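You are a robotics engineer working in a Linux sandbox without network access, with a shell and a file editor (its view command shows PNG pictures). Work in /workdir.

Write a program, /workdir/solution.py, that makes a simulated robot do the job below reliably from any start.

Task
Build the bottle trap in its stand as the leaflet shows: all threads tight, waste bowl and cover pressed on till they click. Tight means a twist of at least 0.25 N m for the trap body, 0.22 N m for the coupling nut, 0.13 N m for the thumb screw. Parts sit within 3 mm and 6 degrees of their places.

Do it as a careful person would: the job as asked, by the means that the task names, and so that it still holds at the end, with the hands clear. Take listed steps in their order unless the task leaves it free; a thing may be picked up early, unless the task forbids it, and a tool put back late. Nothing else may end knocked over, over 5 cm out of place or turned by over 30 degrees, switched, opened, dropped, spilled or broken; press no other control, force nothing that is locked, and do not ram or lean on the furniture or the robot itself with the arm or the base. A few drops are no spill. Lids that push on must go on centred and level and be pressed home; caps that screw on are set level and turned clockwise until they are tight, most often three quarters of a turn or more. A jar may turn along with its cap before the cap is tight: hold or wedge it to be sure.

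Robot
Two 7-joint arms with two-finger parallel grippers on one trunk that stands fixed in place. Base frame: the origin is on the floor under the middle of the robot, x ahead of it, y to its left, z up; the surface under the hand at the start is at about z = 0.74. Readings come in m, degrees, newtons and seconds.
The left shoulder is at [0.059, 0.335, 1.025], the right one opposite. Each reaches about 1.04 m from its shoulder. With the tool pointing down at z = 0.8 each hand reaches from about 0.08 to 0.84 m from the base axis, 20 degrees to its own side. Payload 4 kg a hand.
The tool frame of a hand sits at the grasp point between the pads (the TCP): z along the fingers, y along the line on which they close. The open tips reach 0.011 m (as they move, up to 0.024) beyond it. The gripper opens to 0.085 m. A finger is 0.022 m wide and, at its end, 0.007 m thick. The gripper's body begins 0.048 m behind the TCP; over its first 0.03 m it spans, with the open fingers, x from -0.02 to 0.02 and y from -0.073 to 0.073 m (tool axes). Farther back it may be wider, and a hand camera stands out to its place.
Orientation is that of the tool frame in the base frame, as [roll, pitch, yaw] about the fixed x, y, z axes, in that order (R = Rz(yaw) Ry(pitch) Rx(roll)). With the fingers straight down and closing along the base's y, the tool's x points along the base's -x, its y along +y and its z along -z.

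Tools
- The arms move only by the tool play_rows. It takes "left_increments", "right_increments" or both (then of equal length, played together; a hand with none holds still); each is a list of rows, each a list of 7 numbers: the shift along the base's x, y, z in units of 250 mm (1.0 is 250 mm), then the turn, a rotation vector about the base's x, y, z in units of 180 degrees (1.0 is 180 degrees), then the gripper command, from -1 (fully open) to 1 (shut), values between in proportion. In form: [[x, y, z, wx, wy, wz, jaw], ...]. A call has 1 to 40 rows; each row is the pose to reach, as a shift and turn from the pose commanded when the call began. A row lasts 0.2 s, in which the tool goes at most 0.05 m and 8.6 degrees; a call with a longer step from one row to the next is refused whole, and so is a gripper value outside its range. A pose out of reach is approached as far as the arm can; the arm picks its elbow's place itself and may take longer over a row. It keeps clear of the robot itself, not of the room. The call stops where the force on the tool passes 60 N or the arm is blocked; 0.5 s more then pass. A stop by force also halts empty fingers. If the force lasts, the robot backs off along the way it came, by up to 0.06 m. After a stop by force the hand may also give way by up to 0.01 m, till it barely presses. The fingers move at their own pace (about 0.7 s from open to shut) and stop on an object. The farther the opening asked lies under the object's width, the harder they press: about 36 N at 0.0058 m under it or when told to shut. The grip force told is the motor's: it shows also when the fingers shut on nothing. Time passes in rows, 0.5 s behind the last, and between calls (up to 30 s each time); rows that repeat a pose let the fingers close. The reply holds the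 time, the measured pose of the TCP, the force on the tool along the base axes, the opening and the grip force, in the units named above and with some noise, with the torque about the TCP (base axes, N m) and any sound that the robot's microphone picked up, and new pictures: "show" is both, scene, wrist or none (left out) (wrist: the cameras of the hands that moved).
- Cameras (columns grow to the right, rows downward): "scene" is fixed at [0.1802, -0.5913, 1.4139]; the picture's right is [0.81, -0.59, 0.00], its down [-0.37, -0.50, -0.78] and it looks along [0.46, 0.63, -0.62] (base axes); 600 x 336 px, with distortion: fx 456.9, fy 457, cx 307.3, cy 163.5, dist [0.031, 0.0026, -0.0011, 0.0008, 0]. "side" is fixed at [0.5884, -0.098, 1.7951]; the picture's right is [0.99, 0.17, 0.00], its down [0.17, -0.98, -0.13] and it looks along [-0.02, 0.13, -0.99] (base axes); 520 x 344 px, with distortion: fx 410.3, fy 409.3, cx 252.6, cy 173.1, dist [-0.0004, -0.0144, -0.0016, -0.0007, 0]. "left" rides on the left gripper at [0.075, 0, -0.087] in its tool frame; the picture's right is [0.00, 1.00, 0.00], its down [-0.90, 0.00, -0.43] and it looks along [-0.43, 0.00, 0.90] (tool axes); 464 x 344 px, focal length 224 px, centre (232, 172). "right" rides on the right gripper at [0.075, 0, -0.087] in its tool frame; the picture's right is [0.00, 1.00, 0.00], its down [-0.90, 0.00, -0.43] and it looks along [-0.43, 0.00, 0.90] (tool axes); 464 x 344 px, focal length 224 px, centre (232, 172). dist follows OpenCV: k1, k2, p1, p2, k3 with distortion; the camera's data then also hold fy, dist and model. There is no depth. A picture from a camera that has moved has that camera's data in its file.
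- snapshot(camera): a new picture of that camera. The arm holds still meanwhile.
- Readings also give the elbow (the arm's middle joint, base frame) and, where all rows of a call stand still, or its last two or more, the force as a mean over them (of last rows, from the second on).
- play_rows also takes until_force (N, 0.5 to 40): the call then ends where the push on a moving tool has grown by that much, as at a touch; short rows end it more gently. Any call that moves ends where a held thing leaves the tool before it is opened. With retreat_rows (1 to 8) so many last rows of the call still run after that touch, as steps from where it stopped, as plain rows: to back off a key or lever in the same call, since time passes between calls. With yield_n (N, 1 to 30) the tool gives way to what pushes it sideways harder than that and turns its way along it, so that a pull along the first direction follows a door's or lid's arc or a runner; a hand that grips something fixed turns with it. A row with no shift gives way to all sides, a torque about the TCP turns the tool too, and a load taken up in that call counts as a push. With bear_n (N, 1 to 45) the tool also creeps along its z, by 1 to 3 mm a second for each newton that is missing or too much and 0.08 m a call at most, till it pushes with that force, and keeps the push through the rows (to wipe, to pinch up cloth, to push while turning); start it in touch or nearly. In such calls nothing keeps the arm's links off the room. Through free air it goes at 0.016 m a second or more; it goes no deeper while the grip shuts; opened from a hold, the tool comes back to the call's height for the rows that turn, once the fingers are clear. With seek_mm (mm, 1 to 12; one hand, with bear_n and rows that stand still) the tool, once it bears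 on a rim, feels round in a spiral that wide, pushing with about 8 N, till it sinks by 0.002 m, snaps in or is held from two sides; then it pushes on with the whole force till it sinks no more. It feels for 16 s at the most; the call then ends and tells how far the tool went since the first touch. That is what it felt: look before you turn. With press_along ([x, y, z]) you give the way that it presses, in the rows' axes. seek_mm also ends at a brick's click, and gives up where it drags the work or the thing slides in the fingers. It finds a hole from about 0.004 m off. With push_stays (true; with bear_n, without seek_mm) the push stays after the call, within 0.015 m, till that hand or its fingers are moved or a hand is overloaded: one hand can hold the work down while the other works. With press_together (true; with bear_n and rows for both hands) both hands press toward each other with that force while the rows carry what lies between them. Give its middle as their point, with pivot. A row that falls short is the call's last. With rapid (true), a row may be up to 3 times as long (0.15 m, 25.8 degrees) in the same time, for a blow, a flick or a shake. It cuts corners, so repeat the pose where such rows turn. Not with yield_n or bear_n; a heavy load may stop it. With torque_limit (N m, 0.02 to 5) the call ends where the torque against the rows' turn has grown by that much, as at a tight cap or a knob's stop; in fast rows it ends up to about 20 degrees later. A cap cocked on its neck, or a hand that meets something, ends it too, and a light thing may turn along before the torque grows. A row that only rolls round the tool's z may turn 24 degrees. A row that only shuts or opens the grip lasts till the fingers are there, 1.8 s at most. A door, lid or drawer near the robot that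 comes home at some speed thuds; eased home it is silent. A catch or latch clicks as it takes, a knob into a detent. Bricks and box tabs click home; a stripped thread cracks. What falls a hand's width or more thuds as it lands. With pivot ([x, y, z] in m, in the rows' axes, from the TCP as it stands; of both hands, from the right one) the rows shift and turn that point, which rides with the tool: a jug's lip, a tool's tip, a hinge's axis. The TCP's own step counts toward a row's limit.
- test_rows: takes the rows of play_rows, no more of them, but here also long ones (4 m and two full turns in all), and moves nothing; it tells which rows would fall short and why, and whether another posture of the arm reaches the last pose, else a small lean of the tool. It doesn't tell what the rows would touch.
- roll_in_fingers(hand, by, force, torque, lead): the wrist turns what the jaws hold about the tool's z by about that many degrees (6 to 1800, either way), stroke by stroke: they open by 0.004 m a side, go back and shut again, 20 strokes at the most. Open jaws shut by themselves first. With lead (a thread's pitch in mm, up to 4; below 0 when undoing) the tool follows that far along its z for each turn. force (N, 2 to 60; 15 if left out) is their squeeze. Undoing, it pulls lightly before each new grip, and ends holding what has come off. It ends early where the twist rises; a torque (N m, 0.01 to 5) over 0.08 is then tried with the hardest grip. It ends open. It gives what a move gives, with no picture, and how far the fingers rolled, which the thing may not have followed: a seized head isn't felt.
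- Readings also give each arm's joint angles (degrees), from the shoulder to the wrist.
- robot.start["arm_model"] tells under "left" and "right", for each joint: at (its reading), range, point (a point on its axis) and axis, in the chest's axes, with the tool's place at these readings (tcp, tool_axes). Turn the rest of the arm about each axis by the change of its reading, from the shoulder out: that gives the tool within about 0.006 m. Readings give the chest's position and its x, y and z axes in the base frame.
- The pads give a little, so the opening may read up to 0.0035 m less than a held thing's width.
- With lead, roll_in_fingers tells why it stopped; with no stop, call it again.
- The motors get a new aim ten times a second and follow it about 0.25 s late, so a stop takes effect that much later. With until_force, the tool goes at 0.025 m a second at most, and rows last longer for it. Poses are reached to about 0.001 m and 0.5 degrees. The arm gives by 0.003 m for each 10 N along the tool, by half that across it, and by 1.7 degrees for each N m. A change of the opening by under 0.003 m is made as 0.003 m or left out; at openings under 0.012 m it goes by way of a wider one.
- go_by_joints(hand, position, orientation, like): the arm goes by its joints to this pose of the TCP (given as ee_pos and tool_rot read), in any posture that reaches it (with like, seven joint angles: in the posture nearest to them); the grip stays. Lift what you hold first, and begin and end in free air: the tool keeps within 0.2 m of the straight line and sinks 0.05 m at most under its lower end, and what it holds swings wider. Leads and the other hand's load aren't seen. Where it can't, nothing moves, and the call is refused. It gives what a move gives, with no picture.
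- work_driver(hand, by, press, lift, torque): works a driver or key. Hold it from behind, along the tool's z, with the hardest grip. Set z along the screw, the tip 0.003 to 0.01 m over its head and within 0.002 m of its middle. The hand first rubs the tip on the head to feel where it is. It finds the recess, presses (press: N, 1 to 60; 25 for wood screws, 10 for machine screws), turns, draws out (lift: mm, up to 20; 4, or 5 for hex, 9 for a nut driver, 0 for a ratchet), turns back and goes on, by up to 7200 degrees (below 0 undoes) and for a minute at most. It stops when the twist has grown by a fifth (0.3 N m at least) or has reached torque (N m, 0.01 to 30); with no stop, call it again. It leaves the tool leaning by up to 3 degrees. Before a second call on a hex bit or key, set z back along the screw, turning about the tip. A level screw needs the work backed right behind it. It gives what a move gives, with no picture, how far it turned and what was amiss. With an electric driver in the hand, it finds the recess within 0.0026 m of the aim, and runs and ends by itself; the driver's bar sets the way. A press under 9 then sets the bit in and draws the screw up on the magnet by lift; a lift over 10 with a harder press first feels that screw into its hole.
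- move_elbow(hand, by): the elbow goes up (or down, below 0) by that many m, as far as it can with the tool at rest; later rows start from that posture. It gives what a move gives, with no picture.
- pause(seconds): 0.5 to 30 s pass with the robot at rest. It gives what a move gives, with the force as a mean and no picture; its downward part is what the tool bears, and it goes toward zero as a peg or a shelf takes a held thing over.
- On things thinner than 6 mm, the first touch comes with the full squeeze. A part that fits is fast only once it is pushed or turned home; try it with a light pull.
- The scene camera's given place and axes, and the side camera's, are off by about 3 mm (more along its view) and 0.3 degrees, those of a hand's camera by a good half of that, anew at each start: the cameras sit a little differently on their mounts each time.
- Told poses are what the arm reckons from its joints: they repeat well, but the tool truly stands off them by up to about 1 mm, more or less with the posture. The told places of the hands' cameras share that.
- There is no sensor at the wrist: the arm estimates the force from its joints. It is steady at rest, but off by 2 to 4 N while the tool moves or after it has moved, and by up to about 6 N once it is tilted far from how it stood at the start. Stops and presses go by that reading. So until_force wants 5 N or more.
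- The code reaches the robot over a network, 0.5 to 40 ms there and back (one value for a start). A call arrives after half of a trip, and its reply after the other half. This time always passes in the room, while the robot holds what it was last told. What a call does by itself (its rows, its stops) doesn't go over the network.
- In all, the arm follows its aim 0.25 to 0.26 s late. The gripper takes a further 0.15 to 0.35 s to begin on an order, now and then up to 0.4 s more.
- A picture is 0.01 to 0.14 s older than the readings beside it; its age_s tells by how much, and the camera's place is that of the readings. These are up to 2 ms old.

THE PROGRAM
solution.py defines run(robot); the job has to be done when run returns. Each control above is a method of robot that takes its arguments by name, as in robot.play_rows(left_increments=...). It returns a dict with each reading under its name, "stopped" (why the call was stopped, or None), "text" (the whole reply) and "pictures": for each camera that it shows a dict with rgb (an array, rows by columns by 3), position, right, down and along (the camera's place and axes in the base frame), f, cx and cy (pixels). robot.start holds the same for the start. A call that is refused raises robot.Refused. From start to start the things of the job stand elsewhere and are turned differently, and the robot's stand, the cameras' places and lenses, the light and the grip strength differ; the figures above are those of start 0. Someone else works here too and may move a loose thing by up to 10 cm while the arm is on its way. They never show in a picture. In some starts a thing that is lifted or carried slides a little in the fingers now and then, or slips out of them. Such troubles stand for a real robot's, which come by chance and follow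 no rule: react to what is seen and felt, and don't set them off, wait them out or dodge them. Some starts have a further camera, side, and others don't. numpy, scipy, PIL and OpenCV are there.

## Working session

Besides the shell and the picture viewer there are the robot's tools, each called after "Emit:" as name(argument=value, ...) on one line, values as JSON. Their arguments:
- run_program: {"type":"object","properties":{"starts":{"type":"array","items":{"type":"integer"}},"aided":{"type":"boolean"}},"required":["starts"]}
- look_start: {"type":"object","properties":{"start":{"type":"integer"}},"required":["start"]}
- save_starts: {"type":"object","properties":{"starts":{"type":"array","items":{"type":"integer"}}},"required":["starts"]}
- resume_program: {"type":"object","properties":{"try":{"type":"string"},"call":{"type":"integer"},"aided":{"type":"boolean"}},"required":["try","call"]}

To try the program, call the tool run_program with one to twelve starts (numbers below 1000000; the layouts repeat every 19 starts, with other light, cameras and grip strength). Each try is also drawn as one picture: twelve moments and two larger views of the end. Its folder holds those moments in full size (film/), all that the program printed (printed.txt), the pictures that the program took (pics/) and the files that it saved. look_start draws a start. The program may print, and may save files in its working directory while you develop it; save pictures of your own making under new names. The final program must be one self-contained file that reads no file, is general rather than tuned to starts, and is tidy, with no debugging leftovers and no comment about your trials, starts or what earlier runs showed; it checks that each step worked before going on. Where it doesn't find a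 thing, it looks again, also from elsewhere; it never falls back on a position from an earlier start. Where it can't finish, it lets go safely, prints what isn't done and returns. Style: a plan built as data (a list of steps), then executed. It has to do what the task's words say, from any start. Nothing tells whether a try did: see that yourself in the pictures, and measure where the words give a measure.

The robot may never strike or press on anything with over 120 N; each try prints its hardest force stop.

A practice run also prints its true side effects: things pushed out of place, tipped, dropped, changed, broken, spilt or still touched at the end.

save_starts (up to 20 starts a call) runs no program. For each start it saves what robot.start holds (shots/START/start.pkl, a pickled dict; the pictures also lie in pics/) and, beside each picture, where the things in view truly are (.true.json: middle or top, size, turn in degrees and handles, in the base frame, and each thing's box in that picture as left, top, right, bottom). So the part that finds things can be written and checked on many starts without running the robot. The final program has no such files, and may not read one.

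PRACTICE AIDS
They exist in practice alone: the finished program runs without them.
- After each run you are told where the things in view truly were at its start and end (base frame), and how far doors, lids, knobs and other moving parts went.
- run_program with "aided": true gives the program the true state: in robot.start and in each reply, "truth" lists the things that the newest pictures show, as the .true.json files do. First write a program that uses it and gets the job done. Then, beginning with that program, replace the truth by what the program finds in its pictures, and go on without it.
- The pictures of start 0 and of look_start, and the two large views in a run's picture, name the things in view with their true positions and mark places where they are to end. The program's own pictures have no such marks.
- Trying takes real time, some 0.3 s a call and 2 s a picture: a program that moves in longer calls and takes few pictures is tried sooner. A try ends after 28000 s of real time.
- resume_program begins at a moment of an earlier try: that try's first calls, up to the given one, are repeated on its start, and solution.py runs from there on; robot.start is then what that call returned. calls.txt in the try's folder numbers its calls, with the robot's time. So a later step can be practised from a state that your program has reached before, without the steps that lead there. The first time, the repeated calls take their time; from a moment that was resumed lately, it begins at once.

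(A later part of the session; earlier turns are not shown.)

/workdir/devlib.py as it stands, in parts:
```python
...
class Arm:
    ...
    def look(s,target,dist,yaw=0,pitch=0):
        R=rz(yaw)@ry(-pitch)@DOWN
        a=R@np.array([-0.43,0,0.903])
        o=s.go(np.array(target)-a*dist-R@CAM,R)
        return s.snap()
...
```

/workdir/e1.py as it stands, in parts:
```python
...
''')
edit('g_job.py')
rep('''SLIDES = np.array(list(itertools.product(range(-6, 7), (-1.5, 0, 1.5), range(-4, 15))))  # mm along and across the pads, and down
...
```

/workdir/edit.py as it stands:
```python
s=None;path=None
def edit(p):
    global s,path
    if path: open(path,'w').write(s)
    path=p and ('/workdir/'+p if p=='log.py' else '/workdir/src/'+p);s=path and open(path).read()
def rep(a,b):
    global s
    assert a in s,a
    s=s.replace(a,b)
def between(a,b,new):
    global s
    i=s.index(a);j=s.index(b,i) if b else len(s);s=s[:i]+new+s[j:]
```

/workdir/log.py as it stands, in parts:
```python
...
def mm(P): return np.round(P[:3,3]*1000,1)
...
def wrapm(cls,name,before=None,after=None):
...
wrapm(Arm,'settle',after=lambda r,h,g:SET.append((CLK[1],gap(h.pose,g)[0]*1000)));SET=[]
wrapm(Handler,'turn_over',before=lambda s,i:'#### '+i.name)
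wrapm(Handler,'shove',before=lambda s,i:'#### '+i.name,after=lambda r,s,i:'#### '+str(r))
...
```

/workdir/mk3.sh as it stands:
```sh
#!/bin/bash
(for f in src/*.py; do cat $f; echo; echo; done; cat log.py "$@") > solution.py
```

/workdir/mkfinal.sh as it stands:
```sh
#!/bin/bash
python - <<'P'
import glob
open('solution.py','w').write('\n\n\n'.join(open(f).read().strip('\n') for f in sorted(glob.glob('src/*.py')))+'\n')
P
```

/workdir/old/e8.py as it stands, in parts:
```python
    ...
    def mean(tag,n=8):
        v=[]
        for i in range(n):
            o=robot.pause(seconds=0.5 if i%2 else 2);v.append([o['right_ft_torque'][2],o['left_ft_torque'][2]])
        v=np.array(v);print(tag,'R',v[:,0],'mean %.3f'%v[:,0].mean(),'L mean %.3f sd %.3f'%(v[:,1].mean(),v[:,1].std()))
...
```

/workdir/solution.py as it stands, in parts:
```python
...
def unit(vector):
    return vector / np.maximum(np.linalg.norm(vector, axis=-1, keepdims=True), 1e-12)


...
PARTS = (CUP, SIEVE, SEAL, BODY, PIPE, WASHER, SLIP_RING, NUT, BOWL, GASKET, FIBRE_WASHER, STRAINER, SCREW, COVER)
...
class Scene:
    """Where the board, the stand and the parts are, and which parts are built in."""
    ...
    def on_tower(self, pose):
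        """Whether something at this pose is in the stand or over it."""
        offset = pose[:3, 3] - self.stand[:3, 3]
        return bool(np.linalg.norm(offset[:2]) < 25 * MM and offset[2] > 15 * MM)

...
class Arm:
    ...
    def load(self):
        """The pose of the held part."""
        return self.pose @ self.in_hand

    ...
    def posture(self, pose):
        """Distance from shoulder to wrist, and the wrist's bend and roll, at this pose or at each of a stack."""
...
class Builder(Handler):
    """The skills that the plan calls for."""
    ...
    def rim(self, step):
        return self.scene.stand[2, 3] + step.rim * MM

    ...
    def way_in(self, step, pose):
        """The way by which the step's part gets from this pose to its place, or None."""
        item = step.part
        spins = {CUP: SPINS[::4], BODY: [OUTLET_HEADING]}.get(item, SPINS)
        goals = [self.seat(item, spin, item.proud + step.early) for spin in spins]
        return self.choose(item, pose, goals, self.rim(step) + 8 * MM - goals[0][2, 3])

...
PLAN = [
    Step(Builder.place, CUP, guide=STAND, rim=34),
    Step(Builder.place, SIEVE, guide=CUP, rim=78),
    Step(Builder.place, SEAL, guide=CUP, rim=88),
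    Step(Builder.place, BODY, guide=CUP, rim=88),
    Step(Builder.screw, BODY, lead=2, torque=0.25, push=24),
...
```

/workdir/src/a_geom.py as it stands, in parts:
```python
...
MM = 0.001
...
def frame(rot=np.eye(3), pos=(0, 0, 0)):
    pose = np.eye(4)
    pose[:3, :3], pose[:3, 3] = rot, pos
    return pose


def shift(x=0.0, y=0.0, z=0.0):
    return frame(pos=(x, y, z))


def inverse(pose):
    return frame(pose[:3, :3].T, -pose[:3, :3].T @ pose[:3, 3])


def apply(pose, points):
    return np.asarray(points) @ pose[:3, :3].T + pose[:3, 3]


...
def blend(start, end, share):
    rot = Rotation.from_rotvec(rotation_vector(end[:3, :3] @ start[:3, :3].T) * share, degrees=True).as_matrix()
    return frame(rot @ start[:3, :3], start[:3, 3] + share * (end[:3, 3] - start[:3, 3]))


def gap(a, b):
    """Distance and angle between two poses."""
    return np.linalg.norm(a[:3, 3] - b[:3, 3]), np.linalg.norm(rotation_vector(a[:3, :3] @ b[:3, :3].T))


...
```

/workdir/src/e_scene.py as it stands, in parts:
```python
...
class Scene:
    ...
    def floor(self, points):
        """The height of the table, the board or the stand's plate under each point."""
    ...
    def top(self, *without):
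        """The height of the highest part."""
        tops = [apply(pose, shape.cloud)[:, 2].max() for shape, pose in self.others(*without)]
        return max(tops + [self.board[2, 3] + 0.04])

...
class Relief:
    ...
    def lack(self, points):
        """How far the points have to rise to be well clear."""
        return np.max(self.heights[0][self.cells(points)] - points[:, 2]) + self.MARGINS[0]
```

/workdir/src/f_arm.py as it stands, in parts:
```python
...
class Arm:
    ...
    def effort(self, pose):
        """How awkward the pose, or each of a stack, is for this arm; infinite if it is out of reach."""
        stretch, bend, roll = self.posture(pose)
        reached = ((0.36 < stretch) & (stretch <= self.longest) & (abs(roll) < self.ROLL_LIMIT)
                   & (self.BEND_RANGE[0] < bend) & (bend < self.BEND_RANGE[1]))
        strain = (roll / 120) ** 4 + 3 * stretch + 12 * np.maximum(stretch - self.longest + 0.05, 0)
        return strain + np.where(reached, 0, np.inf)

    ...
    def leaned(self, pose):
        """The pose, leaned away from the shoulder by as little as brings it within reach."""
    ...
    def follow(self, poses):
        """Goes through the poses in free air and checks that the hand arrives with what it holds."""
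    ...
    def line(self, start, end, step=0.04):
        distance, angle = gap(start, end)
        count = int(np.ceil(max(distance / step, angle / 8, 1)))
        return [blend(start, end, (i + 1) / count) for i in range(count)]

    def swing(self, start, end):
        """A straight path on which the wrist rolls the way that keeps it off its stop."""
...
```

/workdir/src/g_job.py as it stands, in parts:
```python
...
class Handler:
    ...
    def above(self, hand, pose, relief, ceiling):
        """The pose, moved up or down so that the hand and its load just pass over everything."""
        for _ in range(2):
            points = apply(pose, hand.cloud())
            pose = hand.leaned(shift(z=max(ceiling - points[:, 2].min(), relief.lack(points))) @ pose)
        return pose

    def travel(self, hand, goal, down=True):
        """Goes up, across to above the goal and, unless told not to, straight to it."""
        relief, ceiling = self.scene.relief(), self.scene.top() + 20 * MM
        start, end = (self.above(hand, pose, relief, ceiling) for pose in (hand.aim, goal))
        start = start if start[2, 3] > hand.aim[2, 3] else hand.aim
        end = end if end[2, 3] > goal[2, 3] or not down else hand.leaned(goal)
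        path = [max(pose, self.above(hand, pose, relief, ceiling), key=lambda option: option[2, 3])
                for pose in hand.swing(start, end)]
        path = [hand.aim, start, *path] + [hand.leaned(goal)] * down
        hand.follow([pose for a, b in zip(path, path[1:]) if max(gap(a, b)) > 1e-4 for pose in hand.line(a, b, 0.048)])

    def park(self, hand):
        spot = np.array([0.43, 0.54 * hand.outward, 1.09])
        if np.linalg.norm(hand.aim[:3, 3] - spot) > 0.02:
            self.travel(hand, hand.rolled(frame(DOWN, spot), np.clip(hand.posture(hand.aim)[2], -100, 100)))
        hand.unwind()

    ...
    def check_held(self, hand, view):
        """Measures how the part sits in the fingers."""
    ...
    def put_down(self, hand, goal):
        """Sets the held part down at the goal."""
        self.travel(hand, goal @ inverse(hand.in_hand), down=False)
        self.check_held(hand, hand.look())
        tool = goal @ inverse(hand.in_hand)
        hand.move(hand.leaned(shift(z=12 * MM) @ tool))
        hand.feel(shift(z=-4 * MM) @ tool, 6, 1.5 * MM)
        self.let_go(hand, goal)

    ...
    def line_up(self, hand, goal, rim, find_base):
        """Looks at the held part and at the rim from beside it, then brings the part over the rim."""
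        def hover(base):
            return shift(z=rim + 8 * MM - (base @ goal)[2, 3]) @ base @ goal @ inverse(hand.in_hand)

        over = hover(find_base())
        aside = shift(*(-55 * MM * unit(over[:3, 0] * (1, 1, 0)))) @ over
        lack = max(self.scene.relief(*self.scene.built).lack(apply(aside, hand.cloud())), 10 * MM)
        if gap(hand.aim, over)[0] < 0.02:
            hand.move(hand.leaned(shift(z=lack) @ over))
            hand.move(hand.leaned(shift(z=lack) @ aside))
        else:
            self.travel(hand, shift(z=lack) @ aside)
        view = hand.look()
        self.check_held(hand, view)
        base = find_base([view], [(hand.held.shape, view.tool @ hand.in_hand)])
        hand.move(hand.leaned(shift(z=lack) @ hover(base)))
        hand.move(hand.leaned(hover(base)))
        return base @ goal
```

```bash
cd /workdir; cp -r src src_bak12; grep -ah 'recover ####' runs/0[5-6]*/log.txt | sed -E 's/.*#### //' | grep -a 'moved\|Tower' | sort | uniq -c | sort -rn | head -20
cat > ed3.py <<'P'
from edit import *
edit('g_job.py')
between('    def travel(self, hand, goal, down=True):','    def park(self, hand):','''    def route(self, hand, goal, down, without):
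        """Poses that lead up, across to above the goal and, if asked, to it, with some parts left out of account."""
        relief, ceiling = self.scene.relief(*without), self.scene.top(*without) + 20 * MM
        start, end = (self.above(hand, pose, relief, ceiling) for pose in (hand.aim, goal))
        start = start if start[2, 3] > hand.aim[2, 3] else hand.aim
        end = end if end[2, 3] > goal[2, 3] or not down else hand.leaned(goal)
        path = [max(pose, self.above(hand, pose, relief, ceiling), key=lambda option: option[2, 3])
                for pose in hand.swing(start, end)]
        return [start, *path] + [hand.leaned(goal)] * down

    def travel(self, hand, goal, down=True, without=()):
        """Goes up, across to above the goal and, unless told not to, straight to it."""
        path = [hand.aim, *self.route(hand, goal, down, without)]
        hand.follow([pose for a, b in zip(path, path[1:]) if max(gap(a, b)) > 1e-4 for pose in hand.line(a, b, 0.048)])

    def carry_low(self, hand, goal):
        """Carries a load just over the loose parts, as far toward the goal as the tower leaves room for the arm.

        Returns whether it got all the way."""
        scene, cloud = self.scene, hand.cloud()
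        relief, wrist_height = scene.relief(), scene.top() + 0.06

        def is_clear(pose):
            points, over_board = apply(pose, cloud), scene.floor(apply(pose, hand.in_hand[:3, 3])) > scene.board[2, 3] - MM
            return over_board and relief.lack(points) < MM and points[:, 2].max() > wrist_height

        for share in np.linspace(1, 0.1, 10):
            end = frame(goal[:3, :3], blend(hand.aim, goal, share)[:3, 3])
            path = self.route(hand, end, False, scene.built)
            if hand.effort(path[-1]) < np.inf and all(map(is_clear, path)):
                self.travel(hand, end, False, scene.built)
                return share == 1
        return False

''')
rep('''        self.travel(hand, goal @ inverse(hand.in_hand), down=False)
        self.check_held(hand, hand.look())
''','''        if not self.carry_low(hand, goal @ inverse(hand.in_hand)):
            self.travel(hand, goal @ inverse(hand.in_hand), down=False)
        self.check_held(hand, hand.look())
''')
rep('''        else:
            self.travel(hand, shift(z=lack) @ aside)
''','''        else:
            self.carry_low(hand, aside)
            self.travel(hand, shift(z=lack) @ aside)
''')
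edit(None)
P
PYTHONPATH=. python ed3.py; cat dev.py | head -60; cat devlib.py | head -60; ls runs/068_start114
```

```text
     13 Trouble('moved: thumb screw')
     12 Trouble('moved: waste cover')
      9 Trouble('moved: waste bowl')
      8 Trouble('moved: coupling nut')
      6 TowerMoved('the waste strainer is not where it was')
      5 Trouble('moved: trap cup')
      4 Trouble('moved: trap body')
      4 Trouble('moved: hair sieve')
      3 TowerMoved('the dip pipe is not where it was')
      2 Trouble('moved: waste strainer')
      2 Trouble('moved: fibre washer')
      2 Trouble('moved: cup seal')
      2 TowerMoved('the stand is not to be seen')
      1 Trouble('moved: dip pipe, coupling nut')
      1 TowerMoved('the trap cup is not where it was')
      1 Refused('row 1 steps farther than a row can; nothing moved')


# ---- dev helpers
import pickle
np.set_printoptions(suppress=True,precision=3,linewidth=220)
TRUTH={}
def seen(o):
    for t in o.get('truth') or []: TRUTH[t['name']]=t
    return o
def info(A,tag=''):
    t=A.reply['text'];snd=[l for l in t.split('\n') if not l.startswith(('clock','left','right','chest'))]
    E=np.array(A.reply[A.side+'_elbow'])-A.shoulder;W=A.pose[:3,3]-A.hand*A.pose[:3,2]-A.shoulder;u=unit(W);up=unit(EZ-u[2]*u);sw=np.degrees(np.arctan2(E@np.cross(up,u),E@up))*A.outward
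    st,b,r=A.posture(A.pose)
    print(tag,A.side[0],np.round(A.pose[:3,3]*1000,1),'F',A.force,'T',A.torque,'w %.1f g %.0f'%(A.width*1000,A.squeeze),'q567',A.joints[4:],'model %.3f %.0f %.0f sw %.0f'%(st,b,r*A.roll_sign,sw),*[x[:150] for x in snd])
def tr(robot,*names,cam='scene'):
    seen(robot.snapshot(camera=cam))
    for n in names:
        t=TRUTH.get(n)
        if t: print('   ',n,t['centre'],'yaw',t['yaw'],'tilt',t['tilt'],t['foot_top_z'])
def resumed(robot):
    if 'arm_model' not in robot.start:
        o=robot.pause(seconds=0.5);o['arm_model']=ARM_MODEL;robot.start.update(o)
    L,R=Arm(robot,'left'),Arm(robot,'right')
    for A in (L,R): A.opening=0 if A.squeeze>10 else min(A.width,0.085)
    return L,R
ARM_MODEL={'left': {'at': [-27.2, 17.85, -46.52, 81.68, 12.9, 85.92, 161.1], 'range': [[-175.0, 175.0], [-126.0, 126.0], [-175.0, 175.0], [2.0, 145.0], [-175.0, 175.0], [-117.0, 117.0], [-175.0, 175.0]], 'point': [[0.06, 0.33, -0.1284], [0.0575, 0.3348, 0.0], [0.112, 0.3699, 0.2003], [0.1674, 0.3935, 0.4019], [0.3623, 0.3204, 0.3886], [0.4622, 0.2862, 0.3811], [0.4622, 0.286, 0.2136]], 'axis': [[0.0, 0.0, -1.0], [-0.4571, 0.8894, 0.0], [0.2726, 0.1401, 0.9519], [0.2998, 0.9277, -0.2224], [0.9441, -0.3221, -0.0709], [0.3229, 0.9464, 0.0004], [0.0004, 0.0003, -1.0]], 'slides': [False, False, False, False, False, False, False], 'tcp': [0.4623, 0.2861, 0.0716], 'tool_axes': [[-1.0, -0.001, -0.0004], [-0.001, 1.0, 0.0003], [0.0004, 0.0003, -1.0]]}, 'right': {'at': [-3.85, 31.71, -41.08, 77.37, 20.57, 78.25, 143.12], 'range': [[-175.0, 175.0], [-126.0, 126.0], [-175.0, 175.0], [2.0, 145.0], [-175.0, 175.0], [-117.0, 117.0], [-175.0, 175.0]], 'point': [[0.06, -0.33, -0.1284], [0.0596, -0.3354, 0.0], [0.1696, -0.3491, 0.179], [0.2767, -0.3515, 0.3601], [0.4364, -0.2235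, 0.3205], [0.5192, -0.1609, 0.2993], [0.5193, -0.1602, 0.1318]], 'axis': [[0.0, 0.0, 1.0], [0.0671, 0.9977, 0.0], [-0.5245, 0.0353, -0.8507], [-0.5072, 0.7896, 0.3455], [-0.782, -0.5901, 0.2006], [-0.6021, 0.7984, 0.0013], [-0.0017, -0.0029, 1.0]], 'slides': [False, False, False, False, False, False, False], 'tcp': [0.5196, -0.1598, -0.0102], 'tool_axes': [[-1.0, -0.0024, -0.0017], [-0.0024, 1.0, 0.0029], [0.0017, 0.0029, -1.0]]}}
import numpy as np, cv2, pickle
from scipy.spatial.transform import Rotation as Rot
np.set_printoptions(suppress=True,precision=4,linewidth=200)
DOWN=np.diag([-1.,1.,-1.])
def rz(a): return Rot.from_euler('z',a,degrees=True).as_matrix()
def ry(a): return Rot.from_euler('y',a,degrees=True).as_matrix()
def rx(a): return Rot.from_euler('x',a,degrees=True).as_matrix()
CAM=np.array([0.075,0,-0.087])
TRUTH={}
def seen(o):
    for t in o.get('truth') or []: TRUTH[t['name']]=t
    return o
class Arm:
    def __init__(s,robot,side):
        s.r=robot;s.side=side;s.take(robot.start if side+'_ee_pos' in robot.start else robot.pause(seconds=0.5));s.pc,s.Rc=s.p,s.R
        s.jaw=1. if s.g>10 else jawfor(s.w)
    def take(s,o):
        s.o=seen(o);k=s.side
        s.p=np.array(o[k+'_ee_pos']);s.R=Rot.from_euler('xyz',o[k+'_tool_rot'],degrees=True).as_matrix()
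        s.F=np.array(o[k+'_force']);s.T=np.array(o[k+'_ft_torque']);s.w=o[k+'_width'];s.g=o[k+'_grasp_force'];s.q=np.array(o[k+'_joint angles'])
        return o
    def sync(s): s.pc,s.Rc=s.p,s.R
    def play(s,rows,**kw):
        o=s.take(s.r.play_rows(**{s.side+'_increments':[list(map(float,r)) for r in rows]},**kw))
        r=np.array(rows[-1]);s.pc=s.pc+r[:3]*0.25;s.Rc=Rot.from_rotvec(r[3:6]*np.pi).as_matrix()@s.Rc
        if o['stopped'] or 'bear_n' in kw or 'yield_n' in kw or np.linalg.norm(s.pc-s.p)>0.006: s.sync()
        return o
    def go(s,p=None,R=None,jaw=None,step=0.045,rstep=8.,hold=0,yaw=None,**kw):
        p=s.pc if p is None else np.array(p,float)
        if yaw is not None: R=rz(yaw)@s.Rc
        R=s.Rc if R is None else R
        if jaw is not None: s.jaw=jaw
        d=p-s.pc;w=Rot.from_matrix(R@s.Rc.T).as_rotvec(degrees=True) if yaw is None else np.array([0,0,yaw])
        n=max(1,int(np.ceil(max(np.linalg.norm(d)/step,np.linalg.norm(w)/rstep))))
        left=n
        while left:
            m=min(left,40-hold);left-=m
            rows=[[*(d*i/n/0.25),*(w*i/n/180),s.jaw] for i in range(1,m+1)]
            o=s.play(rows+[rows[-1]]*hold,**kw)
            if o['stopped']: break
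        return o
    def up(s,dz,**kw): return s.go(s.pc+[0,0,dz],**kw)
    def grip(s,jaw):
        s.jaw=jaw
        return s.play([[0,0,0,0,0,0,jaw]])
    def snap(s):
        return seen(s.r.snapshot(camera=s.side))['pictures'][s.side]
    def look(s,target,dist,yaw=0,pitch=0):
        R=rz(yaw)@ry(-pitch)@DOWN
        a=R@np.array([-0.43,0,0.903])
        o=s.go(np.array(target)-a*dist-R@CAM,R)
        return s.snap()
    def yaw(s): v=s.R@DOWN.T;return np.degrees(np.arctan2(v[1,0],v[0,0]))
    def info(s,tag=''):
        t=s.o['text'];snd=[l for l in t.split('\n') if not l.startswith(('clock','left','right','chest'))]
        print(tag,s.side[0],np.round(s.p*1000,1),'yaw',round(s.yaw(),1),'F',s.F,'T',s.T,'w',round(s.w*1000,1),'g',s.g,'q7',s.q[6],*[x[:230] for x in snd])
def tip(w):
    s=0.643-(0.0425-w/2)/0.05715
    return 0.011+0.05715*(np.sqrt(1-s*s)-0.766)
def jawfor(w): return float(np.clip(1-2*w/0.085,-1,1))
calls.txt
film
film.png
log.txt
pics
printed.txt
solution.py
states.pkl
views.pkl
```

```bash
cd /workdir; ./mkfinal.sh; cp solution.py cand.py; cp final_v1.py solution.py
cat > lowtest.py <<'P'
import sys,glob,pickle,time,types,numpy as np
from cand import *
from scipy.spatial import cKDTree
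BY={p.name:p for p in PARTS};nm=lambda d:{BY[i]:v for i,v in d.items()}
def one(f):
    out=[]
    for call,S in pickle.load(open(f,'rb')).items():
        st=PLAN[S['step']]
        if st.skill is not Builder.place or len(S['poses'])<len(PARTS) or st.part.name in S['built']: continue
        b=Builder(types.SimpleNamespace(start=S['start']))
        sc=b.scene=Scene(S['board'],S['stand']);sc.poses,sc.scores,sc.built,sc.backdrop=nm(S['poses']),nm(S['scores']),[BY[n] for n in S['built']],np.float64(S['backdrop'])
        it=st.part
        if sc.on_tower(sc.poses[it]): continue
        way=b.way_in(st,sc.poses[it])
        if not way: continue
        h=way.hand;pose=sc.poses.pop(it);tool=pose@way.grasp.tool
        h.held,h.in_hand,h.held_width=it,inverse(way.grasp.tool),way.grasp.width
        res=[]
        for low in (0,1):
            h.aim=h.pose=h.leaned(shift(z=.03)@tool);h.joints=np.r_[np.zeros(6),h.roll_sign*h.posture(h.aim)[2]]
            P=[]
            def follow(ps):
                P.extend(ps)
                if ps: h.aim=h.pose=ps[-1];h.joints[6]=h.roll_sign*h.posture(h.aim)[2]
            h.follow=follow
            over=shift(z=b.rim(st)+8*MM-way.goal[2,3])@way.goal@inverse(h.in_hand)
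            aside=shift(*(-55*MM*unit(over[:3,0]*(1,1,0))))@over
            lack=max(sc.relief(*sc.built).lack(apply(aside,h.cloud())),10*MM)
            t=time.process_time()
            if low: b.carry_low(h,aside)
            t=time.process_time()-t;n=len(P)
            foot=np.linalg.norm((h.load-sc.stand)[:2,3])
            b.travel(h,shift(z=lack)@aside)
            L=np.array([(p@h.in_hand)[:3,3] for p in P]);hi=L[1:,2]>sc.board[2,3]+.12
            d=np.linalg.norm(np.diff(L[:,:2],axis=0),axis=1)
            clear=9
            if sc.built and n:
                tree=cKDTree(np.concatenate([apply(sc.poses[i],i.shape.cloud) for i in sc.built]));c=h.cloud()[::2]
                clear=min(tree.query(apply(blend(p,q,s),c),distance_upper_bound=.06)[0].min() for p,q in zip(P[:n+5],P[1:n+6]) for s in (.33,.66,1))
            po=np.array(h.posture(np.array(P)))
            res.append((hi.sum(),(d*hi).sum()*1000,foot*1000,n,min(clear,.06)*1000,po[0].min(),po[1].min(),po[1].max(),abs(po[2]).max(),t))
        out.append((it.name,f,res))
    return out
if __name__=='__main__':
    from multiprocessing import Pool
    R=sum(Pool().map(one,sorted(glob.glob('runs/06[78]_*/states.pkl'))),[])
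    np.set_printoptions(suppress=True,precision=2,linewidth=200)
    for p in PARTS:
        a=np.array([r[2] for r in R if r[0]==p.name])
        if len(a): print('%-15s n%2d rows high %4.1f->%4.1f  mm high %3.0f->%3.0f foot %3.0f low used %.2f clear %2.0f stretch %.2f/%.2f bend %3.0f..%3.0f / %3.0f..%3.0f roll %3.0f/%3.0f t %.1f'%(p.name,len(a),*a[:,:,0].mean(0),*a[:,:,1].mean(0),a[:,1,2].mean(),(a[:,1,3]>0).mean(),a[:,1,4].min(),*a[:,:,5].min(0),a[:,0,6].min(),a[:,0,7].max(),a[:,1,6].min(),a[:,1,7].max(),*a[:,:,8].max(0),a[:,1,9].max()))
P
nproc; OMP_NUM_THREADS=1 timeout 550 python lowtest.py
```

```text
2
trap cup        n22 rows high  9.9-> 9.9  mm high 153->153 foot  55 low used 1.00 clear 60 stretch 0.46/0.46 bend  50.. 91 /  50.. 91 roll  74/ 74 t 0.0
hair sieve      n20 rows high 12.8->12.8  mm high 145->145 foot  55 low used 1.00 clear 19 stretch 0.49/0.49 bend  52..100 /  52..100 roll  74/ 74 t 0.0
cup seal        n19 rows high  5.4-> 5.4  mm high  94-> 94 foot  55 low used 1.00 clear 19 stretch 0.57/0.57 bend  61.. 87 /  61.. 87 roll  73/ 73 t 0.0
trap body       n 5 rows high 41.0->41.0  mm high 174->174 foot  55 low used 1.00 clear 18 stretch 0.62/0.62 bend  70.. 90 /  70.. 90 roll 106/106 t 0.1
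dip pipe        n19 rows high 17.1-> 3.2  mm high 196-> 28 foot  73 low used 1.00 clear 14 stretch 0.54/0.54 bend  58.. 98 /  57.. 99 roll  71/ 72 t 0.1
pipe washer     n19 rows high 12.7-> 6.5  mm high 233-> 89 foot 112 low used 1.00 clear 12 stretch 0.42/0.42 bend  43..103 /  40.. 93 roll  74/ 74 t 0.1
slip ring       n19 rows high 18.5-> 7.1  mm high 286-> 88 foot 134 low used 1.00 clear 19 stretch 0.42/0.42 bend  41.. 93 /  39.. 93 roll  76/ 76 t 0.2
coupling nut    n18 rows high 19.1-> 6.9  mm high 258-> 93 foot 133 low used 1.00 clear 15 stretch 0.51/0.50 bend  39..101 /  37.. 94 roll  71/ 78 t 0.1
waste bowl      n22 rows high 16.2-> 7.2  mm high 191->106 foot 128 low used 1.00 clear 13 stretch 0.46/0.46 bend  50..104 /  47.. 98 roll  71/ 77 t 0.1
waste gasket    n19 rows high  9.1-> 8.6  mm high 117->113 foot 131 low used 0.37 clear 14 stretch 0.51/0.51 bend  51..104 /  50..105 roll  82/ 82 t 0.1
fibre washer    n21 rows high  8.0-> 7.9  mm high  94-> 93 foot 140 low used 0.14 clear 14 stretch 0.62/0.62 bend  64..102 /  62..102 roll  68/ 68 t 0.0
waste strainer  n19 rows high 19.0-> 7.7  mm high 230->111 foot 151 low used 0.89 clear 19 stretch 0.42/0.42 bend  39.. 97 /  37..104 roll  71/ 81 t 0.1
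thumb screw     n16 rows high 27.4->13.3  mm high 201->101 foot 143 low used 0.69 clear 15 stretch 0.37/0.33 bend  25..114 /   4..114 roll 118/148 t 0.3
waste cover     n19 rows high 21.7-> 8.9  mm high 220->104 foot 152 low used 0.95 clear 15 stretch 0.50/0.50 bend  48..104 /  46..103 roll  70/ 78 t 0.2
```

```bash
cd /workdir; cat > ed4.py <<'P'
from edit import *
edit('g_job.py')
between('    def carry_low(self, hand, goal):','    def park(self, hand):','''    def carry_low(self, hand, goal):
        """Carries a load toward the goal just over the loose parts, up to the tower; returns whether it got there."""
        scene, cloud = self.scene, hand.cloud()
        relief, wrist_height = scene.relief(), scene.top() + 0.06

        def is_clear(pose):
            points, load = apply(pose, cloud), (pose @ hand.in_hand)[:3, 3]
            return (hand.effort(pose) < np.inf and scene.floor(load) > scene.board[2, 3] - MM
                    and relief.lack(points) < MM and points[:, 2].max() > wrist_height)

        for share in np.linspace(1, 0.1, 10):
            end = frame(goal[:3, :3], blend(hand.aim, goal, share)[:3, 3])
            if all(map(is_clear, self.route(hand, end, False, scene.built))):
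                self.travel(hand, end, False, scene.built)
                return share == 1
        return False

''')
edit('log.py')
rep("wrapm(Handler,'turn_over'","wrapm(Handler,'carry_low',after=lambda r,s,h,g:'%s %s from axis %.0f'%(r,mm(h.load),np.linalg.norm((h.load-s.scene.stand)[:2,3])*1000))\nwrapm(Handler,'turn_over'")
edit(None)
P
PYTHONPATH=. python ed4.py; ./mkfinal.sh; cp solution.py cand.py; awk 'length>120' cand.py; OMP_NUM_THREADS=1 timeout 550 python lowtest.py; ./mk3.sh; python -c "import solution"
```

```text
trap cup        n22 rows high  9.9-> 9.9  mm high 153->153 foot  55 low used 1.00 clear 60 stretch 0.46/0.46 bend  50.. 91 /  50.. 91 roll  74/ 74 t 0.0
hair sieve      n20 rows high 12.8->12.8  mm high 145->145 foot  55 low used 1.00 clear 19 stretch 0.49/0.49 bend  52..100 /  52..100 roll  74/ 74 t 0.0
cup seal        n19 rows high  5.4-> 5.4  mm high  94-> 94 foot  55 low used 1.00 clear 19 stretch 0.57/0.57 bend  61.. 87 /  61.. 87 roll  73/ 73 t 0.0
trap body       n 5 rows high 41.0->41.0  mm high 174->174 foot  55 low used 1.00 clear 18 stretch 0.62/0.62 bend  70.. 90 /  70.. 90 roll 106/106 t 0.1
dip pipe        n19 rows high 17.1-> 3.2  mm high 196-> 28 foot  73 low used 1.00 clear 14 stretch 0.54/0.54 bend  58.. 98 /  57.. 99 roll  71/ 72 t 0.1
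pipe washer     n19 rows high 12.7-> 6.5  mm high 233-> 89 foot 112 low used 1.00 clear 12 stretch 0.42/0.42 bend  43..103 /  40.. 93 roll  74/ 74 t 0.1
slip ring       n19 rows high 18.5-> 7.1  mm high 286-> 88 foot 134 low used 1.00 clear 19 stretch 0.42/0.42 bend  41.. 93 /  39.. 93 roll  76/ 76 t 0.2
coupling nut    n18 rows high 19.1-> 6.9  mm high 258-> 93 foot 133 low used 1.00 clear 15 stretch 0.51/0.50 bend  39..101 /  37.. 94 roll  71/ 78 t 0.1
waste bowl      n22 rows high 16.2-> 7.2  mm high 191->106 foot 128 low used 1.00 clear 13 stretch 0.46/0.46 bend  50..104 /  47.. 98 roll  71/ 77 t 0.1
waste gasket    n19 rows high  9.1-> 8.6  mm high 117->113 foot 131 low used 0.37 clear 14 stretch 0.51/0.51 bend  51..104 /  50..105 roll  82/ 82 t 0.1
fibre washer    n21 rows high  8.0-> 7.9  mm high  94-> 93 foot 140 low used 0.14 clear 14 stretch 0.62/0.62 bend  64..102 /  62..102 roll  68/ 68 t 0.0
waste strainer  n19 rows high 19.0-> 7.7  mm high 230->111 foot 151 low used 0.89 clear 19 stretch 0.42/0.42 bend  39.. 97 /  37..104 roll  71/ 81 t 0.1
thumb screw     n16 rows high 27.4->18.9  mm high 201->130 foot 170 low used 0.44 clear 16 stretch 0.37/0.37 bend  25..114 /  25..114 roll 118/148 t 0.3
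waste cover     n19 rows high 21.7-> 8.9  mm high 220->104 foot 152 low used 0.95 clear 15 stretch 0.50/0.50 bend  48..104 /  46..103 roll  70/ 78 t 0.2
```

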